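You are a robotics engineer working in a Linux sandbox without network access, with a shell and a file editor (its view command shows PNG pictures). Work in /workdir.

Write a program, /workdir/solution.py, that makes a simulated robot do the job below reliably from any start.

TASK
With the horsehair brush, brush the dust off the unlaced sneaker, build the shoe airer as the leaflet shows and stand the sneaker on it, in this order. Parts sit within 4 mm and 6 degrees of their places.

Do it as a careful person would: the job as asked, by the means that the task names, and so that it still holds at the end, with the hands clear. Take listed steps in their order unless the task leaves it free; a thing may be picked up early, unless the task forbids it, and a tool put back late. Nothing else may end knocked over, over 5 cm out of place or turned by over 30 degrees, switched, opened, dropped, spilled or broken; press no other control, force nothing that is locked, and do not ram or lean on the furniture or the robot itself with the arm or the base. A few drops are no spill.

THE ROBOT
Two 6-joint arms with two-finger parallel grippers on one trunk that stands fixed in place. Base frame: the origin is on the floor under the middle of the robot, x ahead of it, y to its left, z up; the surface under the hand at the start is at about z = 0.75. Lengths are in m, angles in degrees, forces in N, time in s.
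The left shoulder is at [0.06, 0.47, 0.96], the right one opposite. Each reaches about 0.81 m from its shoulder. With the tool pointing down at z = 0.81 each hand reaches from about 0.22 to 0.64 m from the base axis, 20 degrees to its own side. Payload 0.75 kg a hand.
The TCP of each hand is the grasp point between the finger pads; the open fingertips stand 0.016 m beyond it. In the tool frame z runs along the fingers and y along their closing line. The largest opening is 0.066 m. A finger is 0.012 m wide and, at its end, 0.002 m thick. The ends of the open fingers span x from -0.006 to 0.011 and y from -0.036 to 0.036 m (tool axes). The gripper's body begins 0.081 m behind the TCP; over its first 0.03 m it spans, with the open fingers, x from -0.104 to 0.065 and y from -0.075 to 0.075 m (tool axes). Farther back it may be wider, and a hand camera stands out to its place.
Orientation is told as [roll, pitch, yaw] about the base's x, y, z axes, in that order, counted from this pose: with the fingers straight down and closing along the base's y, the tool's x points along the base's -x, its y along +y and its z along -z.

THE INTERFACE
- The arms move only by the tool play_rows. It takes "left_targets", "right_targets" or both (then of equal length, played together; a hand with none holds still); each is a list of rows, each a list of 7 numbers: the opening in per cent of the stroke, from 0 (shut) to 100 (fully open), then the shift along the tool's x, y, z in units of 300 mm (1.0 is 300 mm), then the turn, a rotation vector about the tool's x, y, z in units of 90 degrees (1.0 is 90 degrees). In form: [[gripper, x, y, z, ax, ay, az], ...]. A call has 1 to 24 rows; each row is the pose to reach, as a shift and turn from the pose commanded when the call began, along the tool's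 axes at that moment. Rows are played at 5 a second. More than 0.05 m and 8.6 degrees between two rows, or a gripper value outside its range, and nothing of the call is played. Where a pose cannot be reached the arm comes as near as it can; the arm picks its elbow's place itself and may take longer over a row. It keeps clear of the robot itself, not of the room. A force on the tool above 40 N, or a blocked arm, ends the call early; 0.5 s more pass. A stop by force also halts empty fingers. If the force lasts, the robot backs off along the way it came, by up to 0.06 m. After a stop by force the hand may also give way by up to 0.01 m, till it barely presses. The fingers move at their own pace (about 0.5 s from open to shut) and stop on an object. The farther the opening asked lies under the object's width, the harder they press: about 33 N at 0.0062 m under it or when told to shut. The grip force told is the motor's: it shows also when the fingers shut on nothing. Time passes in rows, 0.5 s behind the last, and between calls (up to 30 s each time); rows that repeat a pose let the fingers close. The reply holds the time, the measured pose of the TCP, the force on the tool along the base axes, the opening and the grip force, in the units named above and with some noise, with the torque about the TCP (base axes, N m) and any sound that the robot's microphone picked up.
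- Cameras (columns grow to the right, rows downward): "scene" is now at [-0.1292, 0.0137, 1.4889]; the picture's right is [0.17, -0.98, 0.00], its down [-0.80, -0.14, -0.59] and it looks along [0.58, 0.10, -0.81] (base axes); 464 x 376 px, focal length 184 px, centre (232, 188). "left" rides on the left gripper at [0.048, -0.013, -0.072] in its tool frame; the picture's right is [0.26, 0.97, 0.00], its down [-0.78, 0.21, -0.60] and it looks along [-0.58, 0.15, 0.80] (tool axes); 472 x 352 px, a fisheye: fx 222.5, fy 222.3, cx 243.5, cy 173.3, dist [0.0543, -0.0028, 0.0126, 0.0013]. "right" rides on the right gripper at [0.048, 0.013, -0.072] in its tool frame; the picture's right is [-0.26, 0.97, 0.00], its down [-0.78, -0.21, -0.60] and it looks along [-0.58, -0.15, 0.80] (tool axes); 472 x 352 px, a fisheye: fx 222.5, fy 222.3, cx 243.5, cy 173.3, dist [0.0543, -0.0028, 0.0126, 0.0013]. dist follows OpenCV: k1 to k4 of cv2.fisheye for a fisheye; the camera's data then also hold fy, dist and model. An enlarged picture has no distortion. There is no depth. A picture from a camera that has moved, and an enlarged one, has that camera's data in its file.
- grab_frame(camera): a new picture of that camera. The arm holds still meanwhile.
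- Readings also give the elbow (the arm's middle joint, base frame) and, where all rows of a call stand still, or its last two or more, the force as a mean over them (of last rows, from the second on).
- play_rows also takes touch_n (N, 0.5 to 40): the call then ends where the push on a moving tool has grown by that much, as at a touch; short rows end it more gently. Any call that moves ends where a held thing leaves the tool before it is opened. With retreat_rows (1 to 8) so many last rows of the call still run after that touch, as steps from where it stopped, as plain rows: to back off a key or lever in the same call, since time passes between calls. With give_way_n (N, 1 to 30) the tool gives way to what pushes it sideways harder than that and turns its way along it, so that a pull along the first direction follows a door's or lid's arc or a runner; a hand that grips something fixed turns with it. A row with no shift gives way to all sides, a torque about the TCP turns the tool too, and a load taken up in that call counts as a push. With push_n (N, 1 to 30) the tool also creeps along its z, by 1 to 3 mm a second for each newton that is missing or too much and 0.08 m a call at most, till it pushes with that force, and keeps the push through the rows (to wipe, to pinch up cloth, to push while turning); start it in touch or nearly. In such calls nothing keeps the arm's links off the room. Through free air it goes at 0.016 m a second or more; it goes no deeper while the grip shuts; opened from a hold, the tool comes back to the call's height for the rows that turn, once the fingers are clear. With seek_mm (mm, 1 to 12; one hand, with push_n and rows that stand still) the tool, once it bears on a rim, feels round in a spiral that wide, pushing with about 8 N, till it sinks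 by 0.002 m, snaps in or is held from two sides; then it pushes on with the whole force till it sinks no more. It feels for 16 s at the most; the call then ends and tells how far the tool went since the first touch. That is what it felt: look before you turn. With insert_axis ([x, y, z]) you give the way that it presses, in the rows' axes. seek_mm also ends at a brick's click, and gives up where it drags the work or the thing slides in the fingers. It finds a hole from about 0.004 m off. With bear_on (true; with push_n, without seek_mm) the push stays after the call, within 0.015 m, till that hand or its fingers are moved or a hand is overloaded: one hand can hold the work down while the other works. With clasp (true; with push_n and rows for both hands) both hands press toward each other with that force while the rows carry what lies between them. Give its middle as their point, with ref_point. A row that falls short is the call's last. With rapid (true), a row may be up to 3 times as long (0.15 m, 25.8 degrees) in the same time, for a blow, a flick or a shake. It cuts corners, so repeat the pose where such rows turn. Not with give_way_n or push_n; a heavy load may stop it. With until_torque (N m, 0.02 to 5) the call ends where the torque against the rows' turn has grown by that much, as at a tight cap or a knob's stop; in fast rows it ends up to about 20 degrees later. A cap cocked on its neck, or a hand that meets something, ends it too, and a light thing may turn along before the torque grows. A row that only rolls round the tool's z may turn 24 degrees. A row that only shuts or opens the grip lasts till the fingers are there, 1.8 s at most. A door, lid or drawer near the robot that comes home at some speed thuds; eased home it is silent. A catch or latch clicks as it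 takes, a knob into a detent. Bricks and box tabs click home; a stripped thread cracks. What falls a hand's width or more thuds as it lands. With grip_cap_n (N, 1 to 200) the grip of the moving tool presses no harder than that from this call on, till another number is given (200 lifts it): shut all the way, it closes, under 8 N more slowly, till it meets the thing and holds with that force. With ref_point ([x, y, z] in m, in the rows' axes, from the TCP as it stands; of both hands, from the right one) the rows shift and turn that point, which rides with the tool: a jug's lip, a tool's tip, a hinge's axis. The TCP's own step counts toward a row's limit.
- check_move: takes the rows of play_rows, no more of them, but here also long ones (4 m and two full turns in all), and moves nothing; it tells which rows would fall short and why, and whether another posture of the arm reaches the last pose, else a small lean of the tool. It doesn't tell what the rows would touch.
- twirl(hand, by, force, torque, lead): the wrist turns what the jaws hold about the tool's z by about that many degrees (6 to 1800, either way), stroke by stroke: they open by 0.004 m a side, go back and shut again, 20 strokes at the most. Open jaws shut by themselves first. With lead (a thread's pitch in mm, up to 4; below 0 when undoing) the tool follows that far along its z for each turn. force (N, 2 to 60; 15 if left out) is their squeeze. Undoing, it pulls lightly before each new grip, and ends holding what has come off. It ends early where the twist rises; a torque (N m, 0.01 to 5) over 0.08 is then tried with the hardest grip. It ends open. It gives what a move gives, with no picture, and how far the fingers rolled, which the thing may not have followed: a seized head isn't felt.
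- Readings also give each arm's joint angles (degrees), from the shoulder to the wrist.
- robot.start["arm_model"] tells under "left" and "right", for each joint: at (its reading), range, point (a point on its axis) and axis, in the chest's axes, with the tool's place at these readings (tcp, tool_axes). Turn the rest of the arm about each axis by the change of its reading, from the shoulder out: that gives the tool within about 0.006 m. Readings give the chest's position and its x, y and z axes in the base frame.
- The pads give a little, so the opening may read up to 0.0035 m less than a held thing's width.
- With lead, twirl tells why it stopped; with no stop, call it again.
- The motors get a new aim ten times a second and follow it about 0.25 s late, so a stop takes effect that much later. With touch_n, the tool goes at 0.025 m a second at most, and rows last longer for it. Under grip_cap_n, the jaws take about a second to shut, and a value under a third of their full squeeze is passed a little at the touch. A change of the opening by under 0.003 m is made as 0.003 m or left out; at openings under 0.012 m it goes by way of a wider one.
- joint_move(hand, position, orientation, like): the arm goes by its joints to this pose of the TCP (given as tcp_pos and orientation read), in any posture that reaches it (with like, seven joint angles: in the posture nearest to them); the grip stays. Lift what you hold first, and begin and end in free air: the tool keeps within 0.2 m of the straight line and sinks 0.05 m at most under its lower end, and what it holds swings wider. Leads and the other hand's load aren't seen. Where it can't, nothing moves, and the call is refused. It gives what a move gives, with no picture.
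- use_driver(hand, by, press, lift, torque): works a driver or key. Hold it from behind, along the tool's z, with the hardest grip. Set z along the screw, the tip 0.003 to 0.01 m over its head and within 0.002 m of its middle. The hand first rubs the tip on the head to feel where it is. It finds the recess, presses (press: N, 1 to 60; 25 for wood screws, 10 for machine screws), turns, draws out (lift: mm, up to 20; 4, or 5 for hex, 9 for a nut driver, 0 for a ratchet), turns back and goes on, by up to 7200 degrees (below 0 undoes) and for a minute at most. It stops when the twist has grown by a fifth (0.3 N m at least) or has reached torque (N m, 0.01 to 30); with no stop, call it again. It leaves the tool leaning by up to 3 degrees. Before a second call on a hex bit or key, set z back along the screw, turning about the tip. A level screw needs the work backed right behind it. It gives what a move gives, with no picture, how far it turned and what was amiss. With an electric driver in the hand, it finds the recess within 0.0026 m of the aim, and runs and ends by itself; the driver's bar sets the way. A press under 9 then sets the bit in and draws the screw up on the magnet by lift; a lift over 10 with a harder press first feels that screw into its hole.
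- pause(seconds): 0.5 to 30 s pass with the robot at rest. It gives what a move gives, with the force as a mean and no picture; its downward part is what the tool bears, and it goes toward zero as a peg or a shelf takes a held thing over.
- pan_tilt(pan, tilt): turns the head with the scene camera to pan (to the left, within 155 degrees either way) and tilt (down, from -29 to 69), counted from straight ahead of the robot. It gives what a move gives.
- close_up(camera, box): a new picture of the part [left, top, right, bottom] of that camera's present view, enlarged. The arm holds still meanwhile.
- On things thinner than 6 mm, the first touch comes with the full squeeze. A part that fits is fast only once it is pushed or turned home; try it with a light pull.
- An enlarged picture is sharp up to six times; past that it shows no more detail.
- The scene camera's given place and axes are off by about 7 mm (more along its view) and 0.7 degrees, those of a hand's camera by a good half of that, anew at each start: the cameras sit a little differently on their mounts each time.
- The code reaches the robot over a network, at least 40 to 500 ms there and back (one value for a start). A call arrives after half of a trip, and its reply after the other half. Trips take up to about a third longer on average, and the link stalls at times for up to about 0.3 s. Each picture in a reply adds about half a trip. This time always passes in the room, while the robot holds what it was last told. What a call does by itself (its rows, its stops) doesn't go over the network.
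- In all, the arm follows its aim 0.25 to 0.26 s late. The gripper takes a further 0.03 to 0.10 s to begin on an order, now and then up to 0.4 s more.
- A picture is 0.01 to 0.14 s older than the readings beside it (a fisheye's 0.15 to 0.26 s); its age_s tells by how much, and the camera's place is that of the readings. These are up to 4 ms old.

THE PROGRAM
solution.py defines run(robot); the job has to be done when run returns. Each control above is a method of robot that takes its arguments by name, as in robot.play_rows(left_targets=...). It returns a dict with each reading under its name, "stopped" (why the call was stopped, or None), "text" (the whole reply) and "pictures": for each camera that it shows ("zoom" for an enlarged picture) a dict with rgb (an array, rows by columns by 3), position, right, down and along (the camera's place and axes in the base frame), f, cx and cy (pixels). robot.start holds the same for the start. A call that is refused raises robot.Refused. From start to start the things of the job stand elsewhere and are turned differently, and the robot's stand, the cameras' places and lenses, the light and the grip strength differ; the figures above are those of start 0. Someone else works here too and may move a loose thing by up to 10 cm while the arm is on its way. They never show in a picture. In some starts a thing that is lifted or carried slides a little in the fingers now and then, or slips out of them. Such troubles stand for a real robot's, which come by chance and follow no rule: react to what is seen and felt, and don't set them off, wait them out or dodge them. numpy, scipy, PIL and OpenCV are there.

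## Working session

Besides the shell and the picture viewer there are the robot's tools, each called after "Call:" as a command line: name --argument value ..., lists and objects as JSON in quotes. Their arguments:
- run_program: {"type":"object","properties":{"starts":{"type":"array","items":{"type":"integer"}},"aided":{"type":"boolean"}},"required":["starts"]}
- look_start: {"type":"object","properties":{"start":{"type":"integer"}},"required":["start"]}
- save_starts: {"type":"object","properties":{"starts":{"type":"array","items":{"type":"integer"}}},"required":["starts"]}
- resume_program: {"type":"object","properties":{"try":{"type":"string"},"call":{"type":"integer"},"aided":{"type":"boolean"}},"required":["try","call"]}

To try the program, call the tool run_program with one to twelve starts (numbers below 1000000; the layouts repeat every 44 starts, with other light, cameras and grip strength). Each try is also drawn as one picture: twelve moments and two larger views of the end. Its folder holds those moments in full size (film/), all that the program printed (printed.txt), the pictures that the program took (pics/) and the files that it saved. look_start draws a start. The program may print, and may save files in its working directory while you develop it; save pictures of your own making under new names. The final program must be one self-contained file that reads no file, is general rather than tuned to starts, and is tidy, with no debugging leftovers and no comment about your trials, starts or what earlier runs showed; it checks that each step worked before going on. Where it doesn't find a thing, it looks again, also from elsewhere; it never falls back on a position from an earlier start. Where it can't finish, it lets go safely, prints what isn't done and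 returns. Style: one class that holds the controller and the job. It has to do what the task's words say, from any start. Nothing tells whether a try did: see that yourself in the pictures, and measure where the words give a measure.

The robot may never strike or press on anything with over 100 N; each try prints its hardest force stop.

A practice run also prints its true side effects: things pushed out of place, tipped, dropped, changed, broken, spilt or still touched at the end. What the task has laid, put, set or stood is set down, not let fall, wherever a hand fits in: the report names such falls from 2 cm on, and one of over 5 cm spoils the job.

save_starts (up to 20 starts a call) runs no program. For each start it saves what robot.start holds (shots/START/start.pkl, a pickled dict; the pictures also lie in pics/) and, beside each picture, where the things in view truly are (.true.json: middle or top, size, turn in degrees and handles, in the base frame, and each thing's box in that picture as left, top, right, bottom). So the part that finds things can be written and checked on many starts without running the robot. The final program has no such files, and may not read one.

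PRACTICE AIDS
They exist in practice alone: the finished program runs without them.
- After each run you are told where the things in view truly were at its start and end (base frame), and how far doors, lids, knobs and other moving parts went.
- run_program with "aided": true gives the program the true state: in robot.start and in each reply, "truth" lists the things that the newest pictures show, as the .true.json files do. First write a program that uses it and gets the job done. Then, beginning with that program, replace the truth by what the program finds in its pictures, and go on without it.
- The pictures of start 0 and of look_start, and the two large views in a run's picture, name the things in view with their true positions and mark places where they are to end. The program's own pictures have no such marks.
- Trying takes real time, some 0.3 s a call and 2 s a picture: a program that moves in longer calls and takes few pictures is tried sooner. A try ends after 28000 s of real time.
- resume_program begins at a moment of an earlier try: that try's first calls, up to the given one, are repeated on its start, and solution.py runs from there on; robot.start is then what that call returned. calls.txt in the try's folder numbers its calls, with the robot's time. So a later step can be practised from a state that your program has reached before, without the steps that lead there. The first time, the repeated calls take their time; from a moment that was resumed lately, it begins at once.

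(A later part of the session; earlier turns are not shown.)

```bash
cd /workdir; cat src/h_see.py src/i_handle.py
```

```text
    # ------------------------------------------------------------ looking

    def hand_view(self, arm):
        picture = self.robot.grab_frame(camera=arm.name)['pictures'][arm.name]
        set_joints(arm, camera_pose(picture) @ inverse(arm.mount))
        return make_view(picture, arm.camera)

    def head_view(self, points):
        """The scene camera's enlarged picture of some points."""
        pixels = project(self.overview, points)[0]
        size = np.array(self.overview.rgb.shape[1::-1])
        half = size * np.clip((np.ptp(pixels, axis=0) / size).max(), 1 / 6, 0.99) / 2
        middle = np.clip((pixels.min(0) + pixels.max(0)) / 2, half, size - half)
        reply = self.robot.close_up(camera='scene', box=np.r_[middle - half, middle + half].tolist())
        return make_view(reply['pictures']['zoom'], self.head)

    def view_of(self, thing, margin=10 * MM):
        corners = apply(world(thing), thing.corners)
        return self.head_view(np.vstack([corners + step for step in block((-1, 1), (-1, 1), (0, 1)) / MM * margin]))

    def in_sight(self):
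        return (self.room + [part for thing in self.known for part in thing.parts]
                + [part for arm in self.arms for part in arm.body])

    def measure(self, views, things, loose, arm=None, tries=24, least=0.6):
        """Fit the loose frames, and an arm's tool, to the views. Tells whether enough of each
        thing's edges were met; if not, nothing changes."""
        free = list(loose)
        if arm:
            rates = tool_rates(arm)
            free.append((arm.tool, np.linalg.cholesky(rates @ arm.doubt @ rates.T)))
        homes = [node.at for node, _ in free]
        wanted = [part for other in self.known for part in other.parts] + (arm.fingers if arm else [])
        result = fit(views, self.in_sight(), wanted, free, tries)
        for thing in things:
            own = [part in thing.parts for part in wanted]
            share = result.met[own].sum() / max(result.count[own].sum(), 20)
            if min(share, result.support + 0.1) < least * thing.sharpness:
                for (node, _), home in zip(free, homes):
                    node.at = home
                return False
        if arm:
            learn(arm, result.doubt[-1])
        return True

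    def calibrate_camera(self, arm):
        """Find how the hand's camera sits on its mount, from the fingers at two openings."""
        views = []
        for opening in (STROKE / 3, STROKE):
            self.grip(arm, opening, 5)
            views.append(self.hand_view(arm))
            for part in arm.body[:4]:
                views[-1].own.append(frame(inverse(arm.tool.at) @ world(part), arm.tool, part.shape))
        fingers = views[0].own[:2] + views[1].own[:2]
        fits = []
        for x, y in ((0, 0), (0, 4), (0, -4), (4, 0), (-4, 0)):
            arm.camera.at = arm.mount @ shift(x * MM, y * MM)
            for tries in (64, 1):
                result = fit(views, [self.table], fingers, [(arm.camera, MOUNT_DOUBT)], tries)
            fits.append((result.met.sum() / max(result.count.sum(), 20), arm.camera.at))
        share, arm.camera.at = max(fits, key=lambda pair: pair[0])
        if share < 0.6:
            raise RuntimeError('the %s camera does not show its fingers' % arm.name)

    def calibrate_arm(self, arm):
        """Learn the errors of an arm's readings from views of the foot in unlike postures."""
        side, seen = math.copysign(1, arm.points[0, 1]), 0
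        for roll, pitch, yaw in ((0, 0, 0), (-35, 0, 70), (0, -35, -50), (-15, 15, -20), (-15, -15, 30)):
            target = drawn_in(arm, world(self.foot) @ shift(0, 0, 0.17)
                              @ spin(side * roll, pitch) @ spin(z=side * yaw) @ DOWN)
            if self.route(arm, target):
                self.travel(arm, target)
                seen += self.measure([self.hand_view(arm)], [self.foot], [], arm, tries=96, least=0.75)
            if seen == 3:
                return self.park(arm)
        raise RuntimeError('the %s hand does not see the foot' % arm.name)

    def survey(self):
        """Find the board with the foot and the sides, and with them the scene camera's place."""
        self.read(self.robot.pan_tilt(pan=next(self.pans), tilt=55))
        picture = self.robot.grab_frame(camera='scene')['pictures']['scene']
        self.head.at = camera_pose(picture)
        self.overview = make_view(picture, self.head)
        self.foot.parent, self.foot.at = None, shift(0.42, 0.05, BOARD_TOP)
        places = search(self.overview, [frame(shape=TABLE), frame(self.foot.at, None, BOARD), self.foot],
                        self.foot, (0.2, 0.35), 5 * MM, range(-12, 13, 4), 3)
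        self.known = [self.board, self.foot] + self.sides
        for thing, x, y in zip(self.known[1:], (0, -0.05, 0.05), (0, 0.275, 0.275)):
            thing.parent, thing.at = self.board, shift(x, y)
        for _, self.board.at in places:
            views = [self.head_view(apply(self.board.at, block((-130, 130), (y - 160, y + 160), (0, 50))))
                     for y in (280, 0, -280)]
            loose = [(self.board, spread([8, 8, 0], [0, 0, 1])), (self.head, HEAD_DOUBT)]
            loose += [(thing, spread([1, 1.5, 0], [0, 0, 0.3])) for thing in self.known[1:]]
            if self.measure(views, [self.foot], loose, tries=64):
                self.room[2:] = [frame(None, self.board, KEEP_OUT)]
                return
        self.known = []
        raise RuntimeError('the board with the foot was not found')

    def grounded(self, at, eye):
        """A pose moved along the line of sight onto the table, the board or the foot."""
        floors = [self.table] + [thing for thing in (self.board, self.foot) if thing in self.known]
        height = 1 - cast(np.r_[at[:2, 3], 1], np.array([[0, 0, -1.0]]), floors)[0][0]
        ray = at[:3, 3] - eye
        return shift(*ray * (height - at[2, 3]) / ray[2]) @ at

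    def spot(self, view, group, centre, extent):
        """Search a view for like things that are not known. Those found become known; the others
        are returned."""
        like = group[0]
        probe = make_thing(like.name, *(part.shape for part in like.parts))
        probe.at = shift(*centre[:2], (TABLE_TOP + BOARD_TOP) / 2)
        things, places = self.in_sight() + probe.parts, []
        for score, at in search(view, things, probe, extent, like.grain, like.yaws, 3 + 2 * len(group)):
            probe.at = self.grounded(at, world(view.camera)[:3, 3])
            if not any(overlap(probe, other) for other in self.known):
                for scale, tries in ((2, 32), (1, 1)):
                    result = fit([view], things, probe.parts, [(probe, scale * ON_TABLE)], tries)
                in_full = len(visible_edges(view, probe.parts, probe.parts).points)
                share = result.met.sum() / max(result.count.sum(), 0.5 * in_full, 20) / like.sharpness
                if min(share, result.support / like.sharpness) > 0.75:
                    places.append((share + score, probe.at))
        missing = list(group)
        for _, probe.at in sorted(places, key=lambda place: -place[0]):
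            if missing and not any(overlap(probe, other) for other in self.known):
                thing = missing.pop(0)
                flip = like.yaws.stop == 180 and world(thing)[:3, 0] @ probe.at[:3, 0] < 0
                thing.parent, thing.at = None, probe.at @ spin(z=180 * flip)
                self.known.append(thing)
        return missing

    def views_from_hands(self, centre):
        """Pictures of a spot from each empty hand that can get above it."""
        for arm in sorted(self.arms, key=lambda arm: norm(arm.points[1] - centre)):
            target = drawn_in(arm, shift(centre[0] - 0.03, centre[1], TABLE_TOP + 0.22) @ DOWN)
            if not arm.held and norm(target[:2, 3] - centre[:2]) < 0.22 and self.route(arm, target):
                arm.opening = STROKE
                self.travel(arm, target)
                view = self.hand_view(arm)
                self.park(arm)
                yield view

    def find(self, group, centre, extent):
        """Find like things round a centre, else anywhere on and behind the board: with the scene
        camera, and with the hands' cameras."""
        self.known = [thing for thing in self.known if thing not in group]
        tiles = apply(world(self.board), list(itertools.product((0, 0.22), (-0.33, -0.11, 0.11, 0.33), [0])))
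        tiles = [(tile, (0.13, 0.13)) for tile in tiles[norm(tiles - centre).argsort()]]
        looks = [(False, centre, extent), (True, centre, extent)]
        looks += [(False, *tile) for tile in tiles] + [(True, *tile) for tile in tiles[:3]]
        for by_hand, middle, extent in looks:
            reach = np.array(extent) + np.abs(group[0].shape.corners).max()
            middle = np.r_[middle[:2], TABLE_TOP]
            for view in self.views_from_hands(middle) if by_hand else [
                    self.head_view(middle + block((-1, 1), (-1, 1), (0, 1)) / MM * (*reach, 0.03))]:
                group = self.spot(view, group, middle, extent)
                if not group:
                    return
        raise RuntimeError('the %s was not found' % group[0].name)

    def refresh(self, thing):
        """Measure a thing that no hand holds, and search for it if it isn't where it was. The
        parts of the airer hide each other, so less of them has to show."""
        if thing in self.known:
            view = self.view_of(thing, 20 * MM)
            tests = [(1, 24, 0.75), (3, 96, 0.75)] + [(0.3, 1, 0.5)] * hangs_on(thing, self.foot)
            if any(self.measure([view], [thing], [(thing, scale * ON_TABLE)], None, tries, least)
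                   for scale, tries, least in tests):
                return
        self.find([thing], world(thing)[:3, 3], (0.12, 0.12))
    # ------------------------------------------------------------ places

    def slot(self, k):
        return [make_place(shift((2 * k - 1) * SLOT_X, 0, SLOT_FLOOR), self.foot, SLIDE_IN)]

    def notch(self, k):
        """Where a bar lies in a pair of notches, either way round."""
        ends = [apply(inverse(world(self.foot)) @ world(side), np.r_[0, NOTCHES[k]] * MM)
                for side in self.sides]
        yaw = math.atan2(*(ends[1] - ends[0])[1::-1]) / DEG
        middle = shift(0, (ends[0][1] + ends[1][1]) / 2, SLOT_FLOOR + NOTCHES[k][1] * MM)
        return [make_place(middle @ spin(z=yaw + flip), self.foot, DROP_IN) for flip in (0, 180)]

    def perch(self):
        """Where the sneaker stands: toe up the slope of the slats, heel at the heel stop."""
        return [make_place(shift(0, -33.6 * MM, 72.9 * MM) @ spin(y=-7.85, z=-90), self.foot, BACK_IN)]

    def brush_places(self):
        """Where the brush was, and near enough to that for a hand that hardly reaches."""
        home = world(self.brush.home)
        return self.vacant(self.brush, [
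            make_place(shift(x, y) @ home, None, [step @ lean for step in LAY_DOWN],
                       cost + math.hypot(x, y) / 0.01)
            for x, y in ((0, 0), (-0.012, 0), (-0.025, 0), (-0.015, -0.02), (-0.015, 0.02))
            for cost, lean in BRUSH_LEANS[:5]])

    def shelves(self, thing):
        """Where a thing may wait for another hand or another grasp."""
        if thing is self.sneaker:
            return self.vacant(thing, [
                make_place(shift(x, y, -BOARD_THICKNESS) @ spin(z=yaw), self.board, cost=5 * (x - y + 0.05))
                for x in (0.19, 0.22) for y in (0.14, 0.18, 0.22) for yaw in (-105, -90, -75, 75, 90, 105)])
        if thing is self.brush:
            return [make_place(shift(0, y, SLOT_FLOOR) @ spin(z=yaw), self.foot)
                    for y in (-0.06, 0, 0.06) for yaw in (-110, -90, -70, 70, 90, 110)]
        if thing in self.sides:
            return []
        flat = [make_place(shift(-0.02, -0.175) @ spin(z=yaw), self.board) for yaw in (0, 180)]
        return self.vacant(thing, flat + [place for k in range(1, 6) for place in self.notch(k)],
                           [self.board] + self.sides)

    def vacant(self, thing, places, supports=()):
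        """The places at which a thing is clear of all others, and of the brush's own place."""
        others = [other for other in self.known if other is not thing and other not in supports]
        if self.brush.home and thing is not self.brush:
            others.append(frame(None, self.brush.home, self.brush.shape))
        return [place for place in places if all(
            distance(frame(None, place, part.shape), other, 9 * MM) > 8 * MM
            for part in thing.parts[:2] for other in others)]

    # ------------------------------------------------------------ planning

    def strain(self, arm, thing, tool, at=None):
        """The cost of having a hand open round a thing; infinite if it can't be there. If the
        thing's pose is given, the hand has to keep clear of it, too."""
        joints = joints_for(arm, tool)
        if joints is None or joints_for(arm, shift(z=0.045) @ tool) is None:
            return math.inf
        before = arm.held, thing.parent, thing.at
        arm.held, thing.parent, thing.at = None, None, shift(z=-1) if at is None else at
        room = self.clearance(arm, joints, thing.gape, [self.table, self.board] + thing.parts, 15 * MM)
        arm.held, thing.parent, thing.at = before
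        if room < 2 * MM:
            return math.inf
        return 30 * MM / room - 2 + max(0, stretch(arm, tool) - 0.57) / 0.015 + abs(joints[5]) / 2

    def holds(self, thing, start, arms, grasps):
        """The ways to get hold of a thing at a pose, or where it is if none is given. Each comes
        with the least that it can cost, the cheapest first."""
        for arm in arms:
            if start is None and arm.held is thing:
                return [(0, arm, Record(at=inverse(arm.hold.at @ thing.at), leans=[]))]
        free = [arm for arm in arms if arm.held is None or arm.held is thing]
        return sorted(((grasp.cost + 2 * self.shunned.count(grasp), arm, grasp)
                       for arm in free for grasp in grasps or thing.grasps), key=lambda way: way[0])

    def plan(self, thing, places, arms, grasps=None, start=None):
        """The cheapest way for one hand to take a thing to one of some places, or just to take it."""
        best = Record(cost=math.inf)
        holds, start = self.holds(thing, start, arms, grasps), world(thing) if start is None else start
        goals = [(place, world(place) @ place.entry[-1])
                 for place in sorted(places, key=COST) if place.cost < math.inf]
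        for least, arm, grasp in holds:
            near = [(place, goal) for place, goal in goals if within_reach(arm, goal @ grasp.at)]
            if places and not (near and least + near[0][0].cost < best.cost - 0.5):
                continue
            cost, lean = math.inf if grasp.leans else 0, None
            for more, tilt in grasp.leans:
                if least + more < min(cost, best.cost - 0.5):
                    total = least + more + self.strain(arm, thing, start @ tilt @ grasp.at, start @ tilt)
                    cost, lean = (total, tilt) if total < cost else (cost, lean)
            for place, goal in near or [(None, None)]:
                total = cost
                if place and cost + place.cost < best.cost - 0.5:
                    total += place.cost + self.strain(arm, thing, goal @ grasp.at)
                    total += norm(turn_of(goal @ inverse(start))) / 3
                elif place:
                    break
                if total < best.cost:
                    best = Record(cost=total, arm=arm, grasp=grasp, lean=lean, place=place)
        return best

    # ------------------------------------------------------------ handling

    def watch(self, arm, thing):
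        """Measure a thing that a hand is about to take."""
        view = self.view_of(thing, 40 * MM) if thing is self.sneaker else self.hand_view(arm)
        if not self.measure([view], [thing], [(thing, spread([2, 2, 0.3], [0.2, 0.2, 1.5]))], arm, least=0.68):
            raise RuntimeError('the %s is not where it was' % thing.name)

    def watch_load(self, arm, place=None):
        """Measure how a thing sits in the fingers, and where the hand and the airer are.
        Returns the last picture."""
        thing = arm.held
        self.check_load(arm)
        views = [] if thing is self.sneaker else [self.hand_view(arm)]
        if place or not views:
            views.append(self.view_of(thing, 30 * MM if place else 5 * MM))
        things, loose = [thing], [(arm.hold, thing.play)]
        if place and place.parent is self.foot:
            things.append(self.foot)
            loose.append((self.foot, spread([1, 1, 0], [0, 0, 0.4])))
        hold = arm.hold.at
        tests = [(0, 1, 0.75)] + [(swing, 4, 0.75) for swing in (0, 20, -20, 40, -40)] + [(0, 1, 0.55)]
        for swing, scale, least in tests:
            arm.hold.at = spin(y=swing) @ hold
            if self.measure(views, things, [(node, scale * doubt) for node, doubt in loose], arm,
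                            24 * scale, least):
                return views[-1]
        raise RuntimeError('the %s has shifted in the fingers' % thing.name)

    def check_load(self, arm):
        if not fits_between(arm.held, arm.width):
            raise RuntimeError('the %s is not in the fingers' % arm.held.name)

    def tool_for(self, arm, at):
        """The tool's pose that brings a hand's load to a pose."""
        return at @ inverse(arm.hold.at @ arm.held.at)

    def pick(self, thing, way):
        arm, self.grasp = way.arm, way.grasp

        def above(height):
            return shift(z=height) @ world(thing) @ way.lean @ way.grasp.at

        arm.opening = thing.gape
        self.travel(arm, drawn_in(arm, above(thing.depth + 0.03)))
        self.watch(arm, thing)
        self.go(arm, above(thing.depth + 0.008), pace=10 * MM)
        self.watch(arm, thing)
        self.go(arm, above(thing.depth + 0.002), above(0), pace=6 * MM)
        if norm(gap(arm.tool.at, above(0))[:3]) > 3 * MM:
            self.go(arm, above(0))
        if norm(gap(arm.tool.at, above(0))[:3]) > 6 * MM:
            raise RuntimeError('the fingers met something beside the %s' % thing.name)
        # The fingers centre the thing between them; what is off along their faces stays.
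        arm.hold.at = moved(np.eye(4), gap(np.eye(4), inverse(arm.tool.at) @ above(0)) * (1, 0, 1, 0, 1, 0))
        self.grip(arm, 0, 2)
        if not fits_between(thing, arm.width):
            self.grip(arm, thing.gape)
            raise RuntimeError('the fingers did not close on the %s' % thing.name)
        arm.origin = make_place(thing.at, thing.parent, [step @ way.lean for step in DROP_IN])
        arm.held, thing.parent, thing.at = thing, arm.hold, inverse(way.grasp.at)
        thing.home = thing.home or arm.origin
        self.lift(arm, 0.03)
        self.check_load(arm)

    def put(self, arm, place):
        """Lower the load into a place, and let go once it is down."""
        thing = arm.held

        def way_in(aside=0):
            return [self.tool_for(arm, world(place) @ shift(aside, aside) @ step) for step in place.entry]

        self.travel(arm, drawn_in(arm, shift(z=0.025) @ way_in()[0]))
        for aside in np.array([0, 0, 1, -1, 0, 1.8, -1.8]) * MM:
            self.watch_load(arm, place)
            self.go(arm, way_in(aside)[0])
            self.watch_load(arm, place)
            self.go(arm, *way_in(aside)[1:], pace=3.5 * MM)
            self.watch_load(arm, place)
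            if misplaced(thing, world(place) @ place.entry[-1])[2] < thing.slack + 3 * MM:
                return self.release(arm, place)
            self.lift(arm, 0.03)
        raise RuntimeError('the %s does not go into its place' % thing.name)

    def release(self, arm, place):
        thing, arm.held = arm.held, None
        thing.parent, thing.at = place.parent, place.at
        self.grip(arm, thing.gape)
        self.lift(arm, thing.depth + 0.02, 10 * MM)
        self.park(arm)
        self.refresh(thing)

    def carry(self, thing, way):
        if way.cost == math.inf:
            raise RuntimeError('no hand can take the %s where it is to go' % thing.name)
        if way.arm.held is not thing:
            self.pick(thing, way)
        if way.place:
            self.put(way.arm, way.place)

    def relay(self, thing, places, arms, grasps=None):
        """The cheapest way to a shelf from which one of the given hands can take a thing on."""
        shelves = self.shelves(thing)
        for shelf in shelves:
            shelf.cost += 4 + self.plan(thing, places, arms, grasps, world(shelf)).cost
        return self.plan(thing, shelves, self.arms) if shelves else Record(cost=math.inf)

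    def bring(self, thing, places, arms, grasps=None):
        """Take a thing to one of some places, or with none given just take it; by way of a shelf
        if one grasp can hardly do that."""
        if all(arm.held is not thing for arm in self.arms):
            self.refresh(thing)
        way = self.plan(thing, places, arms, grasps)
        relay = self.relay(thing, places, arms, grasps) if way.cost > 10 else way
        if relay.cost < way.cost:
            self.carry(thing, relay)
            way = self.plan(thing, places, arms, grasps)
        self.carry(thing, way)
        return way
```

```bash
cd /workdir; cat src/j_brush.py src/k_job.py src/z_run.py; cat wrap.py; cat tmp/st.py
```

```text
    # ------------------------------------------------------------ brushing

    def brush_corners(self, at, brush, patch, depth):
        """The right tool's poses along a patch's zigzag, with the sneaker at some pose."""
        return [self.tool_for(self.arms[1], at @ shift(*point) @ brush)
                for point in patch.points - depth * patch.normals]

    def stand_off(self, at, brush, patch):
        """The right tool's pose before and after a rub."""
        return shift(*STAND_OFF * at[:3, :3] @ patch.axes[:, 2]) @ self.brush_corners(at, brush, patch, 0)[0]

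    def stations(self, patch):
        """Where to hold the sneaker, low over the foot, and how to hold the brush to a patch:
        the ways that the left hand reaches, each with a cost."""
        (left, right), middle = self.arms, world(self.foot)[:3, 3]
        facing = spin(z=-math.atan2(*patch.axes[1::-1, 2]) / DEG)
        held_end = np.sign(self.tool_for(right, np.eye(4))[0, 3])
        for tilt, heading, x, y, z in itertools.product((0, 15, 30), range(150, 271, 15), (-0.04, 0.03),
                                                        (-0.04, 0.03, 0.1), (0.045, 0.1)):
            at = spin(y=-tilt, z=heading) @ facing
            at = shift(*middle + (x, y, z - apply(at, self.sneaker.corners)[:, 2].min())) @ at
            joints = joints_for(left, self.tool_for(left, at))
            if joints is not None:
                cost = tilt / 30 + abs(heading - 200) / 60 + 15 * z + effort(left, joints)
                for more, brush in brush_poses(patch, held_end):
                    yield Record(cost=cost + more, at=at, joints=joints, brush=brush)

    def reaches(self, patch, way):
        """Whether the right hand reaches all of a patch; adds its postures and cost to the way."""
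        right, corners = self.arms[1], self.brush_corners(way.at, way.brush, patch, 0)
        ends = [corners[k] for k in {*patch.points.argmin(0), *patch.points.argmax(0)}]
        way.postures = []
        for end in ends + [self.stand_off(way.at, way.brush, patch)]:
            way.postures.append(joints_for(right, end))
            if way.postures[-1] is None or np.ptp(way.postures, axis=0).max() > 0.8:
                return False
        way.cost += max(effort(right, posture) for posture in way.postures)
        return True

    def has_room(self, patch, way):
        """Whether both hands can get to their poses and have room there."""
        left, right = self.arms
        if self.clearance(left, way.joints, left.width) < 15 * MM:
            return False
        set_body(left, way.joints, left.width)
        free = all(self.clearance(right, posture, right.width, self.sneaker.parts) > 12 * MM
                   for posture in way.postures) and self.route(right, self.stand_off(way.at, way.brush, patch))
        set_body(left, left.joints, left.width)
        return free and self.route(left, self.tool_for(left, way.at))

    def station(self, patch):
        """An easy way to have both hands at a patch."""
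        ways = sorted(self.stations(patch), key=COST)
        for first in range(0, len(ways), 60):
            for way in sorted((way for way in ways[first:first + 60] if self.reaches(patch, way)), key=COST):
                if self.has_room(patch, way):
                    return way
        raise RuntimeError('the brush does not reach a part of the sneaker')

    def rub(self, patch, brush, depth):
        """Run the bristles over a patch and, a little deeper, back; then take the brush away."""
        right, at = self.arms[1], world(self.sneaker)
        there, back = (self.brush_corners(at, brush, patch, depth + more) for more in (0, 2 * MM))
        clear = self.stand_off(at, brush, patch)
        self.travel(right, clear)
        self.check_load(right)
        self.go(right, *there, *back[::-1], clear, pace=25 * MM)
        self.rest_brush()

    def rest_brush(self):
        right = self.arms[1]
        self.travel(right, drawn_in(right, world(self.board) @ shift(-0.02, -0.31, 0.17) @ DOWN))
        self.watch_load(right)

    def hue(self, patch):
        """How blue a patch looks. The dust is beige, so this grows as it comes off."""
        view = self.watch_load(self.arms[0])
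        pixels = project(view, apply(world(self.sneaker), patch.spots))[0]
        colours = sample(cv2.GaussianBlur(view.rgb, (0, 0), 1.5), pixels[None])[0] + 1
        return np.log(colours[:, 2] / colours[:, 0]).mean()

    def clean(self, patch):
        """Brush a patch, each time more firmly, till its hue has changed and changes no more."""
        left, way = self.arms[0], self.station(patch)
        self.travel(left, self.tool_for(left, way.at))
        self.settle(left)
        hue = self.hue(patch)
        for depth in (7, 9, 11, 13):
            self.rub(patch, way.brush, depth * MM)
            change = self.hue(patch) - hue
            hue, patch.gain = hue + change, patch.gain + change
            if patch.gain > 0.008 and change < 0.004:
                break
        self.dusty.remove(patch)

    # ------------------------------------------------------------ the job

    def prepare(self):
        """Get the hands out of the way, find the things and calibrate cameras and arms."""
        for arm in self.arms[::-1]:
            self.calibrate_camera(arm)
            self.lift(arm, max(PARKED[arm.name][2, 3] - arm.tool.at[2, 3], 0), 25 * MM)
            self.park(arm)
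        self.survey()
        for group, centre, extent in ((self.slats, (0.01, -0.26, 0), (0.1, 0.13)),
                                      ([self.heel_stop], (0.01, -0.32, 0), (0.1, 0.1)),
                                      ([self.brush], (0.2, -0.1, 0), (0.1, 0.12)),
                                      ([self.sneaker], (0.25, 0.15, 0), (0.12, 0.16))):
            self.find(group, apply(world(self.board), centre), extent)
        for arm in self.arms:
            self.calibrate_arm(arm)

    def brush_sneaker(self):
        """The left hand holds the sneaker by one wall while the right one brushes the other side."""
        left, right = self.arms
        while self.dusty:
            if not right.held:
                self.bring(self.brush, [], [right], BRUSHING_GRASPS)
                self.rest_brush()
            sides = {patch.side for patch in self.dusty}
            grasps = [grasp for side in sides for grasp in PINCHES[-side]]
            if left.held:
                self.carry(self.sneaker, self.relay(self.sneaker, [], [left], grasps))
            grasp = self.bring(self.sneaker, [], [left], grasps).grasp
            self.watch_load(left)
            for patch in [patch for patch in self.dusty if grasp in PINCHES[-patch.side]]:
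                self.clean(patch)
        if left.held:
            self.carry(self.sneaker, self.relay(self.sneaker, self.perch(), [left]))
        if np.median([patch.gain for patch in self.patches]) < 0.008:
            raise RuntimeError('the sneaker looks as dusty as before')

    def return_brush(self):
        if self.arms[1].held or norm(gap(world(self.brush), world(self.brush.home))[:3]) > 0.04:
            places = self.brush_places()
            if not places:
                raise RuntimeError('the place of the brush is taken')
            self.bring(self.brush, places, self.arms)
        offset = gap(world(self.brush), world(self.brush.home))
        if norm(offset[:3]) > 0.04 or norm(offset[3:]) > 25 * DEG:
            raise RuntimeError('the brush is not back in its place')

    def install(self, group, places):
        """Bring the nearest of some like things to a place, till one sits there."""
        for share in (0.7, 0.7, 0.7, 0.85, 1):
            if any(thing in self.known and sits(thing, places, share) for thing in group):
                return
            if share < 1:
                goal = world(places[0])[:3, 3]
                self.bring(min(group, key=lambda thing: norm(world(thing)[:3, 3] - goal)), places, self.arms)
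        raise RuntimeError('the %s does not sit in its place' % group[0].name)

    def build_airer(self):
        """As the leaflet shows: the sides, the heel stop at their low end, and the five slats."""
        self.refresh(self.foot)
        for k in (1, 0):
            self.install([self.sides[k]], self.slot(k))
        self.install([self.heel_stop], self.notch(0))
        loose = list(self.slats)
        for k in range(1, 6):
            self.install(loose, self.notch(k))
            loose = [slat for slat in loose if not sits(slat, self.notch(k))]

    def stand_sneaker(self):
        self.install([self.sneaker], self.perch())

    def let_go(self, arm):
        """Set down what a hand holds, if need be without seeing it, and park the hand."""
        if arm.held and arm.width < 2.5 * MM:
            attach(arm.held, None)
            self.known.remove(arm.held)
            arm.held = None
        if arm.held:
            thing = arm.held
            way = self.plan(thing, [arm.origin] + self.shelves(thing), [arm])
            place = way.place if way.cost < math.inf else arm.origin
            with contextlib.suppress(RuntimeError):
                self.put(arm, place)
            if arm.held:
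                steps = [drawn_in(arm, self.tool_for(arm, world(place) @ step)) for step in place.entry]
                self.travel(arm, drawn_in(arm, shift(z=0.025) @ steps[0]))
                self.go(arm, *steps, pace=4 * MM)
                self.release(arm, place)
        self.park(arm)

    def recover(self):
        """After a mishap: empty and park both hands, and look at everything anew."""
        self.shunned.append(self.grasp)
        for arm in self.arms:
            self.let_go(arm)
        for thing in [thing for thing in self.known if thing is not self.board]:
            with contextlib.suppress(RuntimeError):
                self.refresh(thing)

    def insist(self, step):
        """Do a step, which goes on from wherever it has got to. Returns the trouble, if it lasts."""
        for attempt in range(8):
            try:
                if attempt:
                    self.recover()
                return step()
            except (RuntimeError, self.robot.Refused) as error:
                trouble = str(error)
        return trouble

    def work(self):
        steps = {'finding the things': self.prepare, 'brushing the sneaker': self.brush_sneaker,
                 'putting the brush back': self.return_brush, 'building the airer': self.build_airer,
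                 'standing the sneaker on the airer': self.stand_sneaker}
        for k, step in enumerate(steps.values()):
            trouble = self.insist(step)
            if trouble:
                for arm in self.arms:
                    with contextlib.suppress(RuntimeError, self.robot.Refused):
                        self.let_go(arm)
                print('Stopped, as %s. Not done: %s.' % (trouble, ', '.join(list(steps)[k:])))
                return
        print('The sneaker is brushed and stands on the airer.')


def run(robot):
    ShoeCare(robot).work()


# ======== dev wrapper
import pickle, traceback, time as _time
np.set_printoptions(precision=2,suppress=True,linewidth=200)
def mmdeg(g): return np.r_[g[:3]/MM,g[3:]/DEG].round(1)
def P(a): return '(%.0f %.0f %.1f y%.1f)'%(*(a[:3,3]/MM),yaw_of(a))
class Spy:
    def __init__(s,robot): s._r=robot; s.start=robot.start; s.Refused=robot.Refused; s.log=[('start',{},robot.start)]; s.n=0
    def __getattr__(s,name):
        def f(**kw):
            r=getattr(s._r,name)(**kw); s.log.append((name,kw,r)); s.n+=1
            if r.get('clock',0)>globals().get('MAX_CLOCK',1e9): raise KeyboardInterrupt
            if r.get('stopped'): log('STOP',r['stopped'][:150])
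            return r
        return f
LOG=[]; SPY=[None]
def log(*a): LOG.append('#%d '%SPY[0].n+' '.join(str(x) for x in a))
def truth(r):
    T={}
    for x in r.get('truth') or []: T.setdefault(x['name'],[]).append(x)
    return T
def draw(view,things,wanted=None,s=2,gamma=.7):
    im=(255*(view.rgb[:,:,::-1]/255.)**gamma).astype(np.uint8); im=cv2.resize(im,None,fx=s,fy=s,interpolation=cv2.INTER_CUBIC)
    e=visible_edges(view,things,wanted or things)
    if len(e.points):
      for p,c in zip(project(view,e.points)[0],e.contrast):
        x,y=np.round((p+.5)*s-.5).astype(int); im[y:y+2,x:x+2]=(0,0,255) if norm(c)>.2 else (255,255,0)
    return im
_fit=fit; LAST=[None]
def fit(views,things,wanted,free,tries=1):
    r=_fit(views,things,wanted,free,tries); LAST[0]=(r,wanted); return r
TN={'side':'notched airer side','slat':'airer slat','heel stop':'heel stop','brush':'horsehair brush','sneaker':'unlaced sneaker','foot':'airer foot','board':'airer parts board'}
class Dev(ShoeCare):
    tfoot=None
    def err(s,thing):
        """estimate minus truth, relative to the foot (mm), from the newest picture"""
        for n,kw,r in s.robot.log[:-3:-1] if hasattr(s.robot,'log') else []:
            T=truth(r)
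            if 'airer foot' in T: s.tfoot=T['airer foot'][0]
            if T.get(TN[thing.name]) and s.tfoot:
                c=apply(world(thing),(thing.corners.min(0)+thing.corners.max(0))/2)-world(s.foot)[:3,3]+(0,0,BOARD_TOP)
                f=np.r_[s.tfoot['centre'][:2],0]; t=min(T[TN[thing.name]],key=lambda t:norm(np.array(t['centre'])-f-c)); tc=np.array(t['centre'])-f
                return 'TRUE(%.0f %.0f %.0f y%.0f t%.0f) err(%.1f %.1f %.1f)'%(*tc/MM,t['yaw'],t['tilt'],*(c-tc)/MM)
        return ''
    def measure(self,views,things,loose,arm=None,*a,**kw):
        t0=_time.process_time(); before=[n.at.copy() for n,_ in loose]; tb=arm.tool.at.copy() if arm else None; thing=things[0]
        ok=super().measure(views,things,loose,arm,*a,**kw); n=self.robot.n; r,wanted=LAST[0]
        cnt=['%d/%d'%(r.met[own].sum(),r.count[own].sum()) for own in ([p in t.parts for p in wanted] for t in things)]
        log(' m',thing.name,'OK' if ok else 'BAD',*cnt,'s%.2f'%r.support,P(world(thing)),self.err(thing),'tool%s'%mmdeg(gap(tb,arm.tool.at)) if arm else '',*['%s%s'%(getattr(x,'name',''),mmdeg(gap(b,x.at))) for b,(x,_) in zip(before,loose)][:2],'%.1fs'%(_time.process_time()-t0))
        ims=[draw(v,self.in_sight(),wanted) for v in views]; h=max(i.shape[0] for i in ims)
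        cv2.imwrite('m%04d_%d.jpg'%(n,getattr(self,'_k',0)),np.hstack([np.pad(i,((0,h-i.shape[0]),(0,0),(0,0))) for i in ims]),[1,85]); self._k=getattr(self,'_k',0)+1
        return ok
    def find(s,group,*a):
        log('FIND',group[0].name); super().find(group,*a); log('FOUND',*[P(world(t))+s.err(t) for t in group])
    def pick(s,thing,way):
        log('PICK',thing.name,way.arm.name,'cost %.1f'%way.cost,'grasp',mmdeg(gap(DOWN,way.grasp.at)).round(),'lean %.0f'%(turn_of(way.lean)[0]/DEG),'t=%.0f'%s.clock()); super().pick(thing,way); log(' picked w=%.1f'%(way.arm.width/MM))
    def put(s,arm,place):
        log('PUT',arm.held.name,arm.name,P(inverse(world(s.foot))@world(place))); s._place=place; super().put(arm,place)
    def watch_load(s,arm,place=None):
        v=super().watch_load(arm,place)
        if place: log('  off place',rel(world(place),world(arm.held)),'F',s.force(arm))
        return v
    def release(s,arm,place):
        thing=arm.held; super().release(arm,place); log('RELEASED',thing.name,'off',rel(world(place),world(thing)),'misplaced',(misplaced(thing,world(place))/MM).round(1),s.err(thing),'t=%.0f'%s.clock())
    def last(s,key):
        return next((r[key] for n,kw,r in s.robot.log[::-1] if key in r),0)
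    def clock(s): return s.last('clock')
    def force(s,arm): return np.round(s.last(arm.name+'_force')).astype(int)
    def clean(s,patch):
        s._h=[]; super().clean(patch); log('CLEAN',s.patches.index(patch),'gain %.3f'%patch.gain,(np.diff(s._h)*1000).round(),'t=%.0f'%s.clock())
    def hue(s,patch):
        h=super().hue(patch); s._h.append(h); return h
    def recover(s):
        log('RECOVER')
        try: super().recover()
        except Exception as e: log('TROUBLE in recover',repr(e),where(e)); raise
    def insist(s,step):
        def logged():
            try: return step()
            except Exception as e:
                log('TROUBLE',repr(e),where(e),'t=%.0f'%s.clock()); s.troubles=getattr(s,'troubles',0)+1; checkpoint(s,'t%d'%s.troubles)
                if s.troubles>=globals().get('MAX_TROUBLES',99): raise KeyboardInterrupt
                raise
        checkpoint(s,step.__name__); return super().insist(logged)
def where(e): return '<'.join(f.name for f in traceback.extract_tb(e.__traceback__)[:0:-1])
def checkpoint(s,name):
    pickle.dump({k:v for k,v in s.__dict__.items() if k!='robot'},open('cp_%s.pkl'%name,'wb')); log('CHECKPOINT',name)
def renew(s):
    """give a checkpoint's things the present shapes and kinds"""
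    for ts,shapes,kind in (([s.board],[BOARD,CLEATS],FIXTURE_KIND),([s.foot],[FOOT],FIXTURE_KIND),(s.sides,[SIDE],SIDE_KIND),([s.heel_stop],[HEEL_STOP],HEEL_STOP_KIND),(s.slats,[SLAT],SLAT_KIND),([s.brush],BRUSH,BRUSH_KIND),([s.sneaker],SNEAKER,SNEAKER_KIND)):
        for t in ts:
            t.__dict__.update(kind)
            for p,sh in zip(t.parts,shapes): p.shape=sh
    for p,sh in zip(s.room,(TABLE,PLATFORM,KEEP_OUT)): p.shape=sh
    for a in s.arms:
        for p,sh in zip(a.body+[a.pod],FINGERS+KNUCKLES+[PALM,FOREARM,CAMERA_POD]): p.shape=sh
    s.shunned=[]
def shot(name,*views):
    ims=[(255*(v.rgb[:,:,::-1]/255.)**.8).astype(np.uint8) for v in views]; h=max(i.shape[0] for i in ims)
    cv2.imwrite('s_%s.png'%name,np.hstack([np.pad(i,((0,h-i.shape[0]),(0,0),(0,0))) for i in ims]))
def look(s,arm,aim,d,dist,half=.12,off=(-12,0)):
    d=unit(np.array(d,float)); best=None
    for roll in range(0,360,20):
        x=unit(np.cross(d,(0,0,1.))); C=pose(aim-d*dist,np.array([x,np.cross(d,x),d]).T)@spin(z=roll)@spin(*off)
        t=C@inverse(arm.camera.at); q=joints_for(arm,t)
        if q is None or t[2,2]>-.1: continue
        if (best is None or -t[2,2]>best[0]) and s.clearance(arm,q,arm.width)>.022: best=(-t[2,2],t)
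    if not best: log('no look'); return []
    s.travel(arm,best[1]); v=s.hand_view(arm); h=np.array([472,352])*half; c=np.clip(project(v,aim)[0],h,np.array([472,352])-h)
    return [v,make_view(s.robot.close_up(camera=arm.name,box=np.r_[c-h,c+h].tolist())['pictures']['zoom'],arm.camera)]
def tru(s,name):
    for n,kw,r in s.robot.log[::-1]:
        t=truth(r).get(name)
        if t: return [{k:x[k] for k in ('centre','yaw','tilt','foot_top_z') if k in x} for x in t]
def rel(a,b): return mmdeg(gap(np.eye(4),inverse(a)@b))
def run(robot):
    spy=SPY[0]=Spy(robot)
    if 'RESUME' in globals(): s=Dev.__new__(Dev); s.__dict__.update(pickle.load(open(RESUME,'rb'))); s.robot=spy; renew(s)
    else: s=Dev(spy)
    try: experiment(s,truth(robot.start))
    except KeyboardInterrupt: print('too many troubles')
    except Exception: print(traceback.format_exc()); log(traceback.format_exc())
    finally:
        checkpoint(s,'end'); pickle.dump(spy.log,open('log.pkl','wb')); open('dev.txt','w').write('\n'.join(LOG)+'\n')
# feasibility of stations: layouts x sides x brush grasps
from ld import *
import itertools
for k in map(int,sys.argv[1:]):
  for side in (1,):
    for gi,(off,tilt,flip) in enumerate(((32,0,0),(-32,0,0),(32,20,1),(-32,20,1))):
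        s=world_of(k); L,R=s.arms; K=s.sneaker; t0=time.process_time()
        g=grasps_along(shift(z=18*MM),[off],[tilt],[])[flip]; hold(R,s.brush,g.at); put_arm(s,R,drawn_in(R,world(s.board)@shift(-.02,-.31,.17)@DOWN))
        pg=sorted(PINCHES[-side],key=COST)[gi%2]; hold(L,K,pg.at); put_arm(s,L,drawn_in(L,s.tool_for(L,world(s.board)@shift(.15,.2,.09)@spin(z=90*side))))
        out=[]
        for p in [p for p in s.patches if p.side==side][:4]:
            try:
                w=s.station(p); L.joints=w.joints; set_body(L,L.joints,L.width); z=true_forward(R,w.postures[0])[0]
                out.append('%.1f(y%.0f t%.0f e%.0f x%.0f)'%(w.cost,yaw_of(w.at),math.acos(w.at[2,2])/DEG,math.asin(-z[2,2])/DEG,z[0,3]/MM))
            except RuntimeError: out.append('FAIL')
        print(k,side,(off,tilt,flip),' '.join(out),'%.0fs'%(time.process_time()-t0),flush=True)
```

```bash
cd /workdir; cat ld.py; cat mock.py; ls runs | tail
```

```text
from off import *
def load(run,name='end'):
    s=Dev.__new__(Dev); s.__dict__.update(pickle.load(open(f'/workdir/runs/{run}/cp_{name}.pkl','rb'))); r=R0(); SPY[0]=r; s.robot=r; r.log=[]; renew(s); return s
def who(s,arm,joints,width=None,spared=()):
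    set_body(arm,joints,width or arm.width); load=arm.held.parts if arm.held else []; mv=arm.body+[arm.pod]+load
    nm=lambda p: getattr(p,'name',None) or getattr(p.parent,'name',None) or [k for k,v in globals().items() if v is p.shape or (isinstance(v,list) and any(x is p.shape for x in v))] or str((p.shape.bounds/MM).round().tolist())
    r=sorted([(round(distance(p,o,.03)/MM,1),str(nm(p)),str(nm(o))) for o in s.in_sight() if o not in mv for p in mv if not (o in spared and p in arm.fingers+load)])[:3]
    set_body(arm,arm.joints,arm.width); return r
def failed(k):
    from mock import Mock
    s=Mock.__new__(Mock); s.__dict__.update(pickle.load(open(f'/workdir/tmp/fail{k}.pkl','rb'))); return s
def why(s,arm,thing,at,grasps=None,n=6):
    out=[]
    for g in sorted(grasps or thing.grasps,key=lambda g:g.cost):
        t=at@g.at; q=joints_for(arm,t); lab=mmdeg(gap(DOWN,g.at)).round().tolist()
        if q is None or joints_for(arm,shift(z=.045)@t) is None: out.append((-100-abs(stretch(arm,t)-.4)/MM,lab,'reach %.0f'%(stretch(arm,t)/MM))); continue
        b=thing.parent,thing.at,arm.held; thing.parent,thing.at,arm.held=None,at,None; w=who(s,arm,q,thing.gape,[s.table,s.board]+thing.parts); thing.parent,thing.at,arm.held=b
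        out.append((float(w[0][0]),lab,w[0][1:]))
    for o in sorted(out,key=lambda o:-o[0])[:n]: print(arm.name,o)
# kinematic mock of the whole job: ./py mock.py layouts...
from off import *
import random
class Mock(ShoeCare):
    t=0; pics=0
    def drive(s,arm,path):
        s.t+=len(path)*.2+.8*(1+len(path)//24); arm.joints=path[-1]; set_body(arm,arm.joints,arm.width)
    def grip(s,arm,o,rows=3): s.t+=1.4; arm.opening=o; arm.width=o if o else s._w
    def settle(s,arm): s.t+=1
    def hand_view(s,arm): s.pics+=1; s.t+=.4
    def view_of(s,*a): s.pics+=1; s.t+=.4; return 1
    def measure(s,*a,**k): s.t+=.4; return True
    def hue(s,p): s.watch_load(s.arms[0]); p.n=getattr(p,'n',0)+1; return .02*(p.n>1)
    def pick(s,thing,way):
        s._w=sum(thing.widths)/2 if thing is not s.sneaker else .008; way.arm.width=thing.gape; g=way.grasp.at
        s.out.append('%s:%s%.0f'%(thing.name[:5],way.arm.name[0].upper(),way.cost)+('/lean%.0f'%(turn_of(way.lean)[0]/DEG) if abs(way.lean[1,2])>.01 else '')); super().pick(thing,way)
    def put(s,arm,place):
        s.out.append('>%.0f,%.0f'%tuple((inverse(world(s.board))@world(place))[:2,3]/MM)); super().put(arm,place)
    def clean(s,p):
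        super().clean(p); L=s.arms[0]
        if p.axes[2,2]>.35 and s.slip<14: s.slip+=4; L.hold.at=L.hold.at@L.held.at@shift(-.066,0,.075)@spin(y=4)@shift(.066,0,-.075)@inverse(L.held.at)
        if sum(q.side==p.side for q in s.dusty)==0: s.slip=0
def trial(k,steps,seed=None):
    s=world_of(k); s.__class__=Mock; s.out=[]; s.slip=0; t0=time.process_time()
    if seed is not None:
        r=np.random.default_rng(seed)
        for a in s.arms: a.errors[:6]=r.normal(size=6)*ERRORS[:6]; a.errors[-3:]=r.normal(size=3)*5*MM; put_arm(s,a,PARKED[a.name])
    have=[t for t in s.slats+[s.heel_stop] if t in s.known]
    for t,y in zip(s.slats+[s.heel_stop],(-.17,-.213,-.256,-.299,-.342,-.385)):
        if t not in s.known:
            for y in (-.385,-.342,-.299,-.256,-.213,-.17):
                t.at=world(s.board)@shift(0,y)
                if all(distance(t,o,.02)>.01 for o in have): break
            s.known.append(t); have.append(t)
    for st in steps:
        t1=s.t
        try:
            if st=='quick_brush': s.dusty=[p for i,p in enumerate(s.patches) if i%8==2]; [setattr(p,'gain',1) for p in s.patches]; s.brush_sneaker()
            else: getattr(s,st)()
            s.out.append('[%.0fs]'%(s.t-t1))
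        except RuntimeError as e:
            s.out.append('FAIL %s: %s'%(st,e)); s.out.append(' < '.join(f.name for f in traceback.extract_tb(e.__traceback__)[:0:-1])); pickle.dump({k:v for k,v in s.__dict__.items() if k!='robot'},open('/workdir/tmp/fail%d.pkl'%k,'wb')); break
    print(k,' '.join(s.out),'cpu %.0f pics %d'%(time.process_time()-t0,s.pics),flush=True); return s
if __name__=='__main__':
    steps=[{'b':'brush_sneaker','q':'quick_brush','r':'return_brush','a':'build_airer','s':'stand_sneaker'}[c] for c in sys.argv[1]]
    for k in sys.argv[2:]: trial(int(k),steps,int(k))
025_start63
026_start100
026_start105
026_start88
026_start91
027_start136
027_start138
027_start142
027_start147
rp91
```

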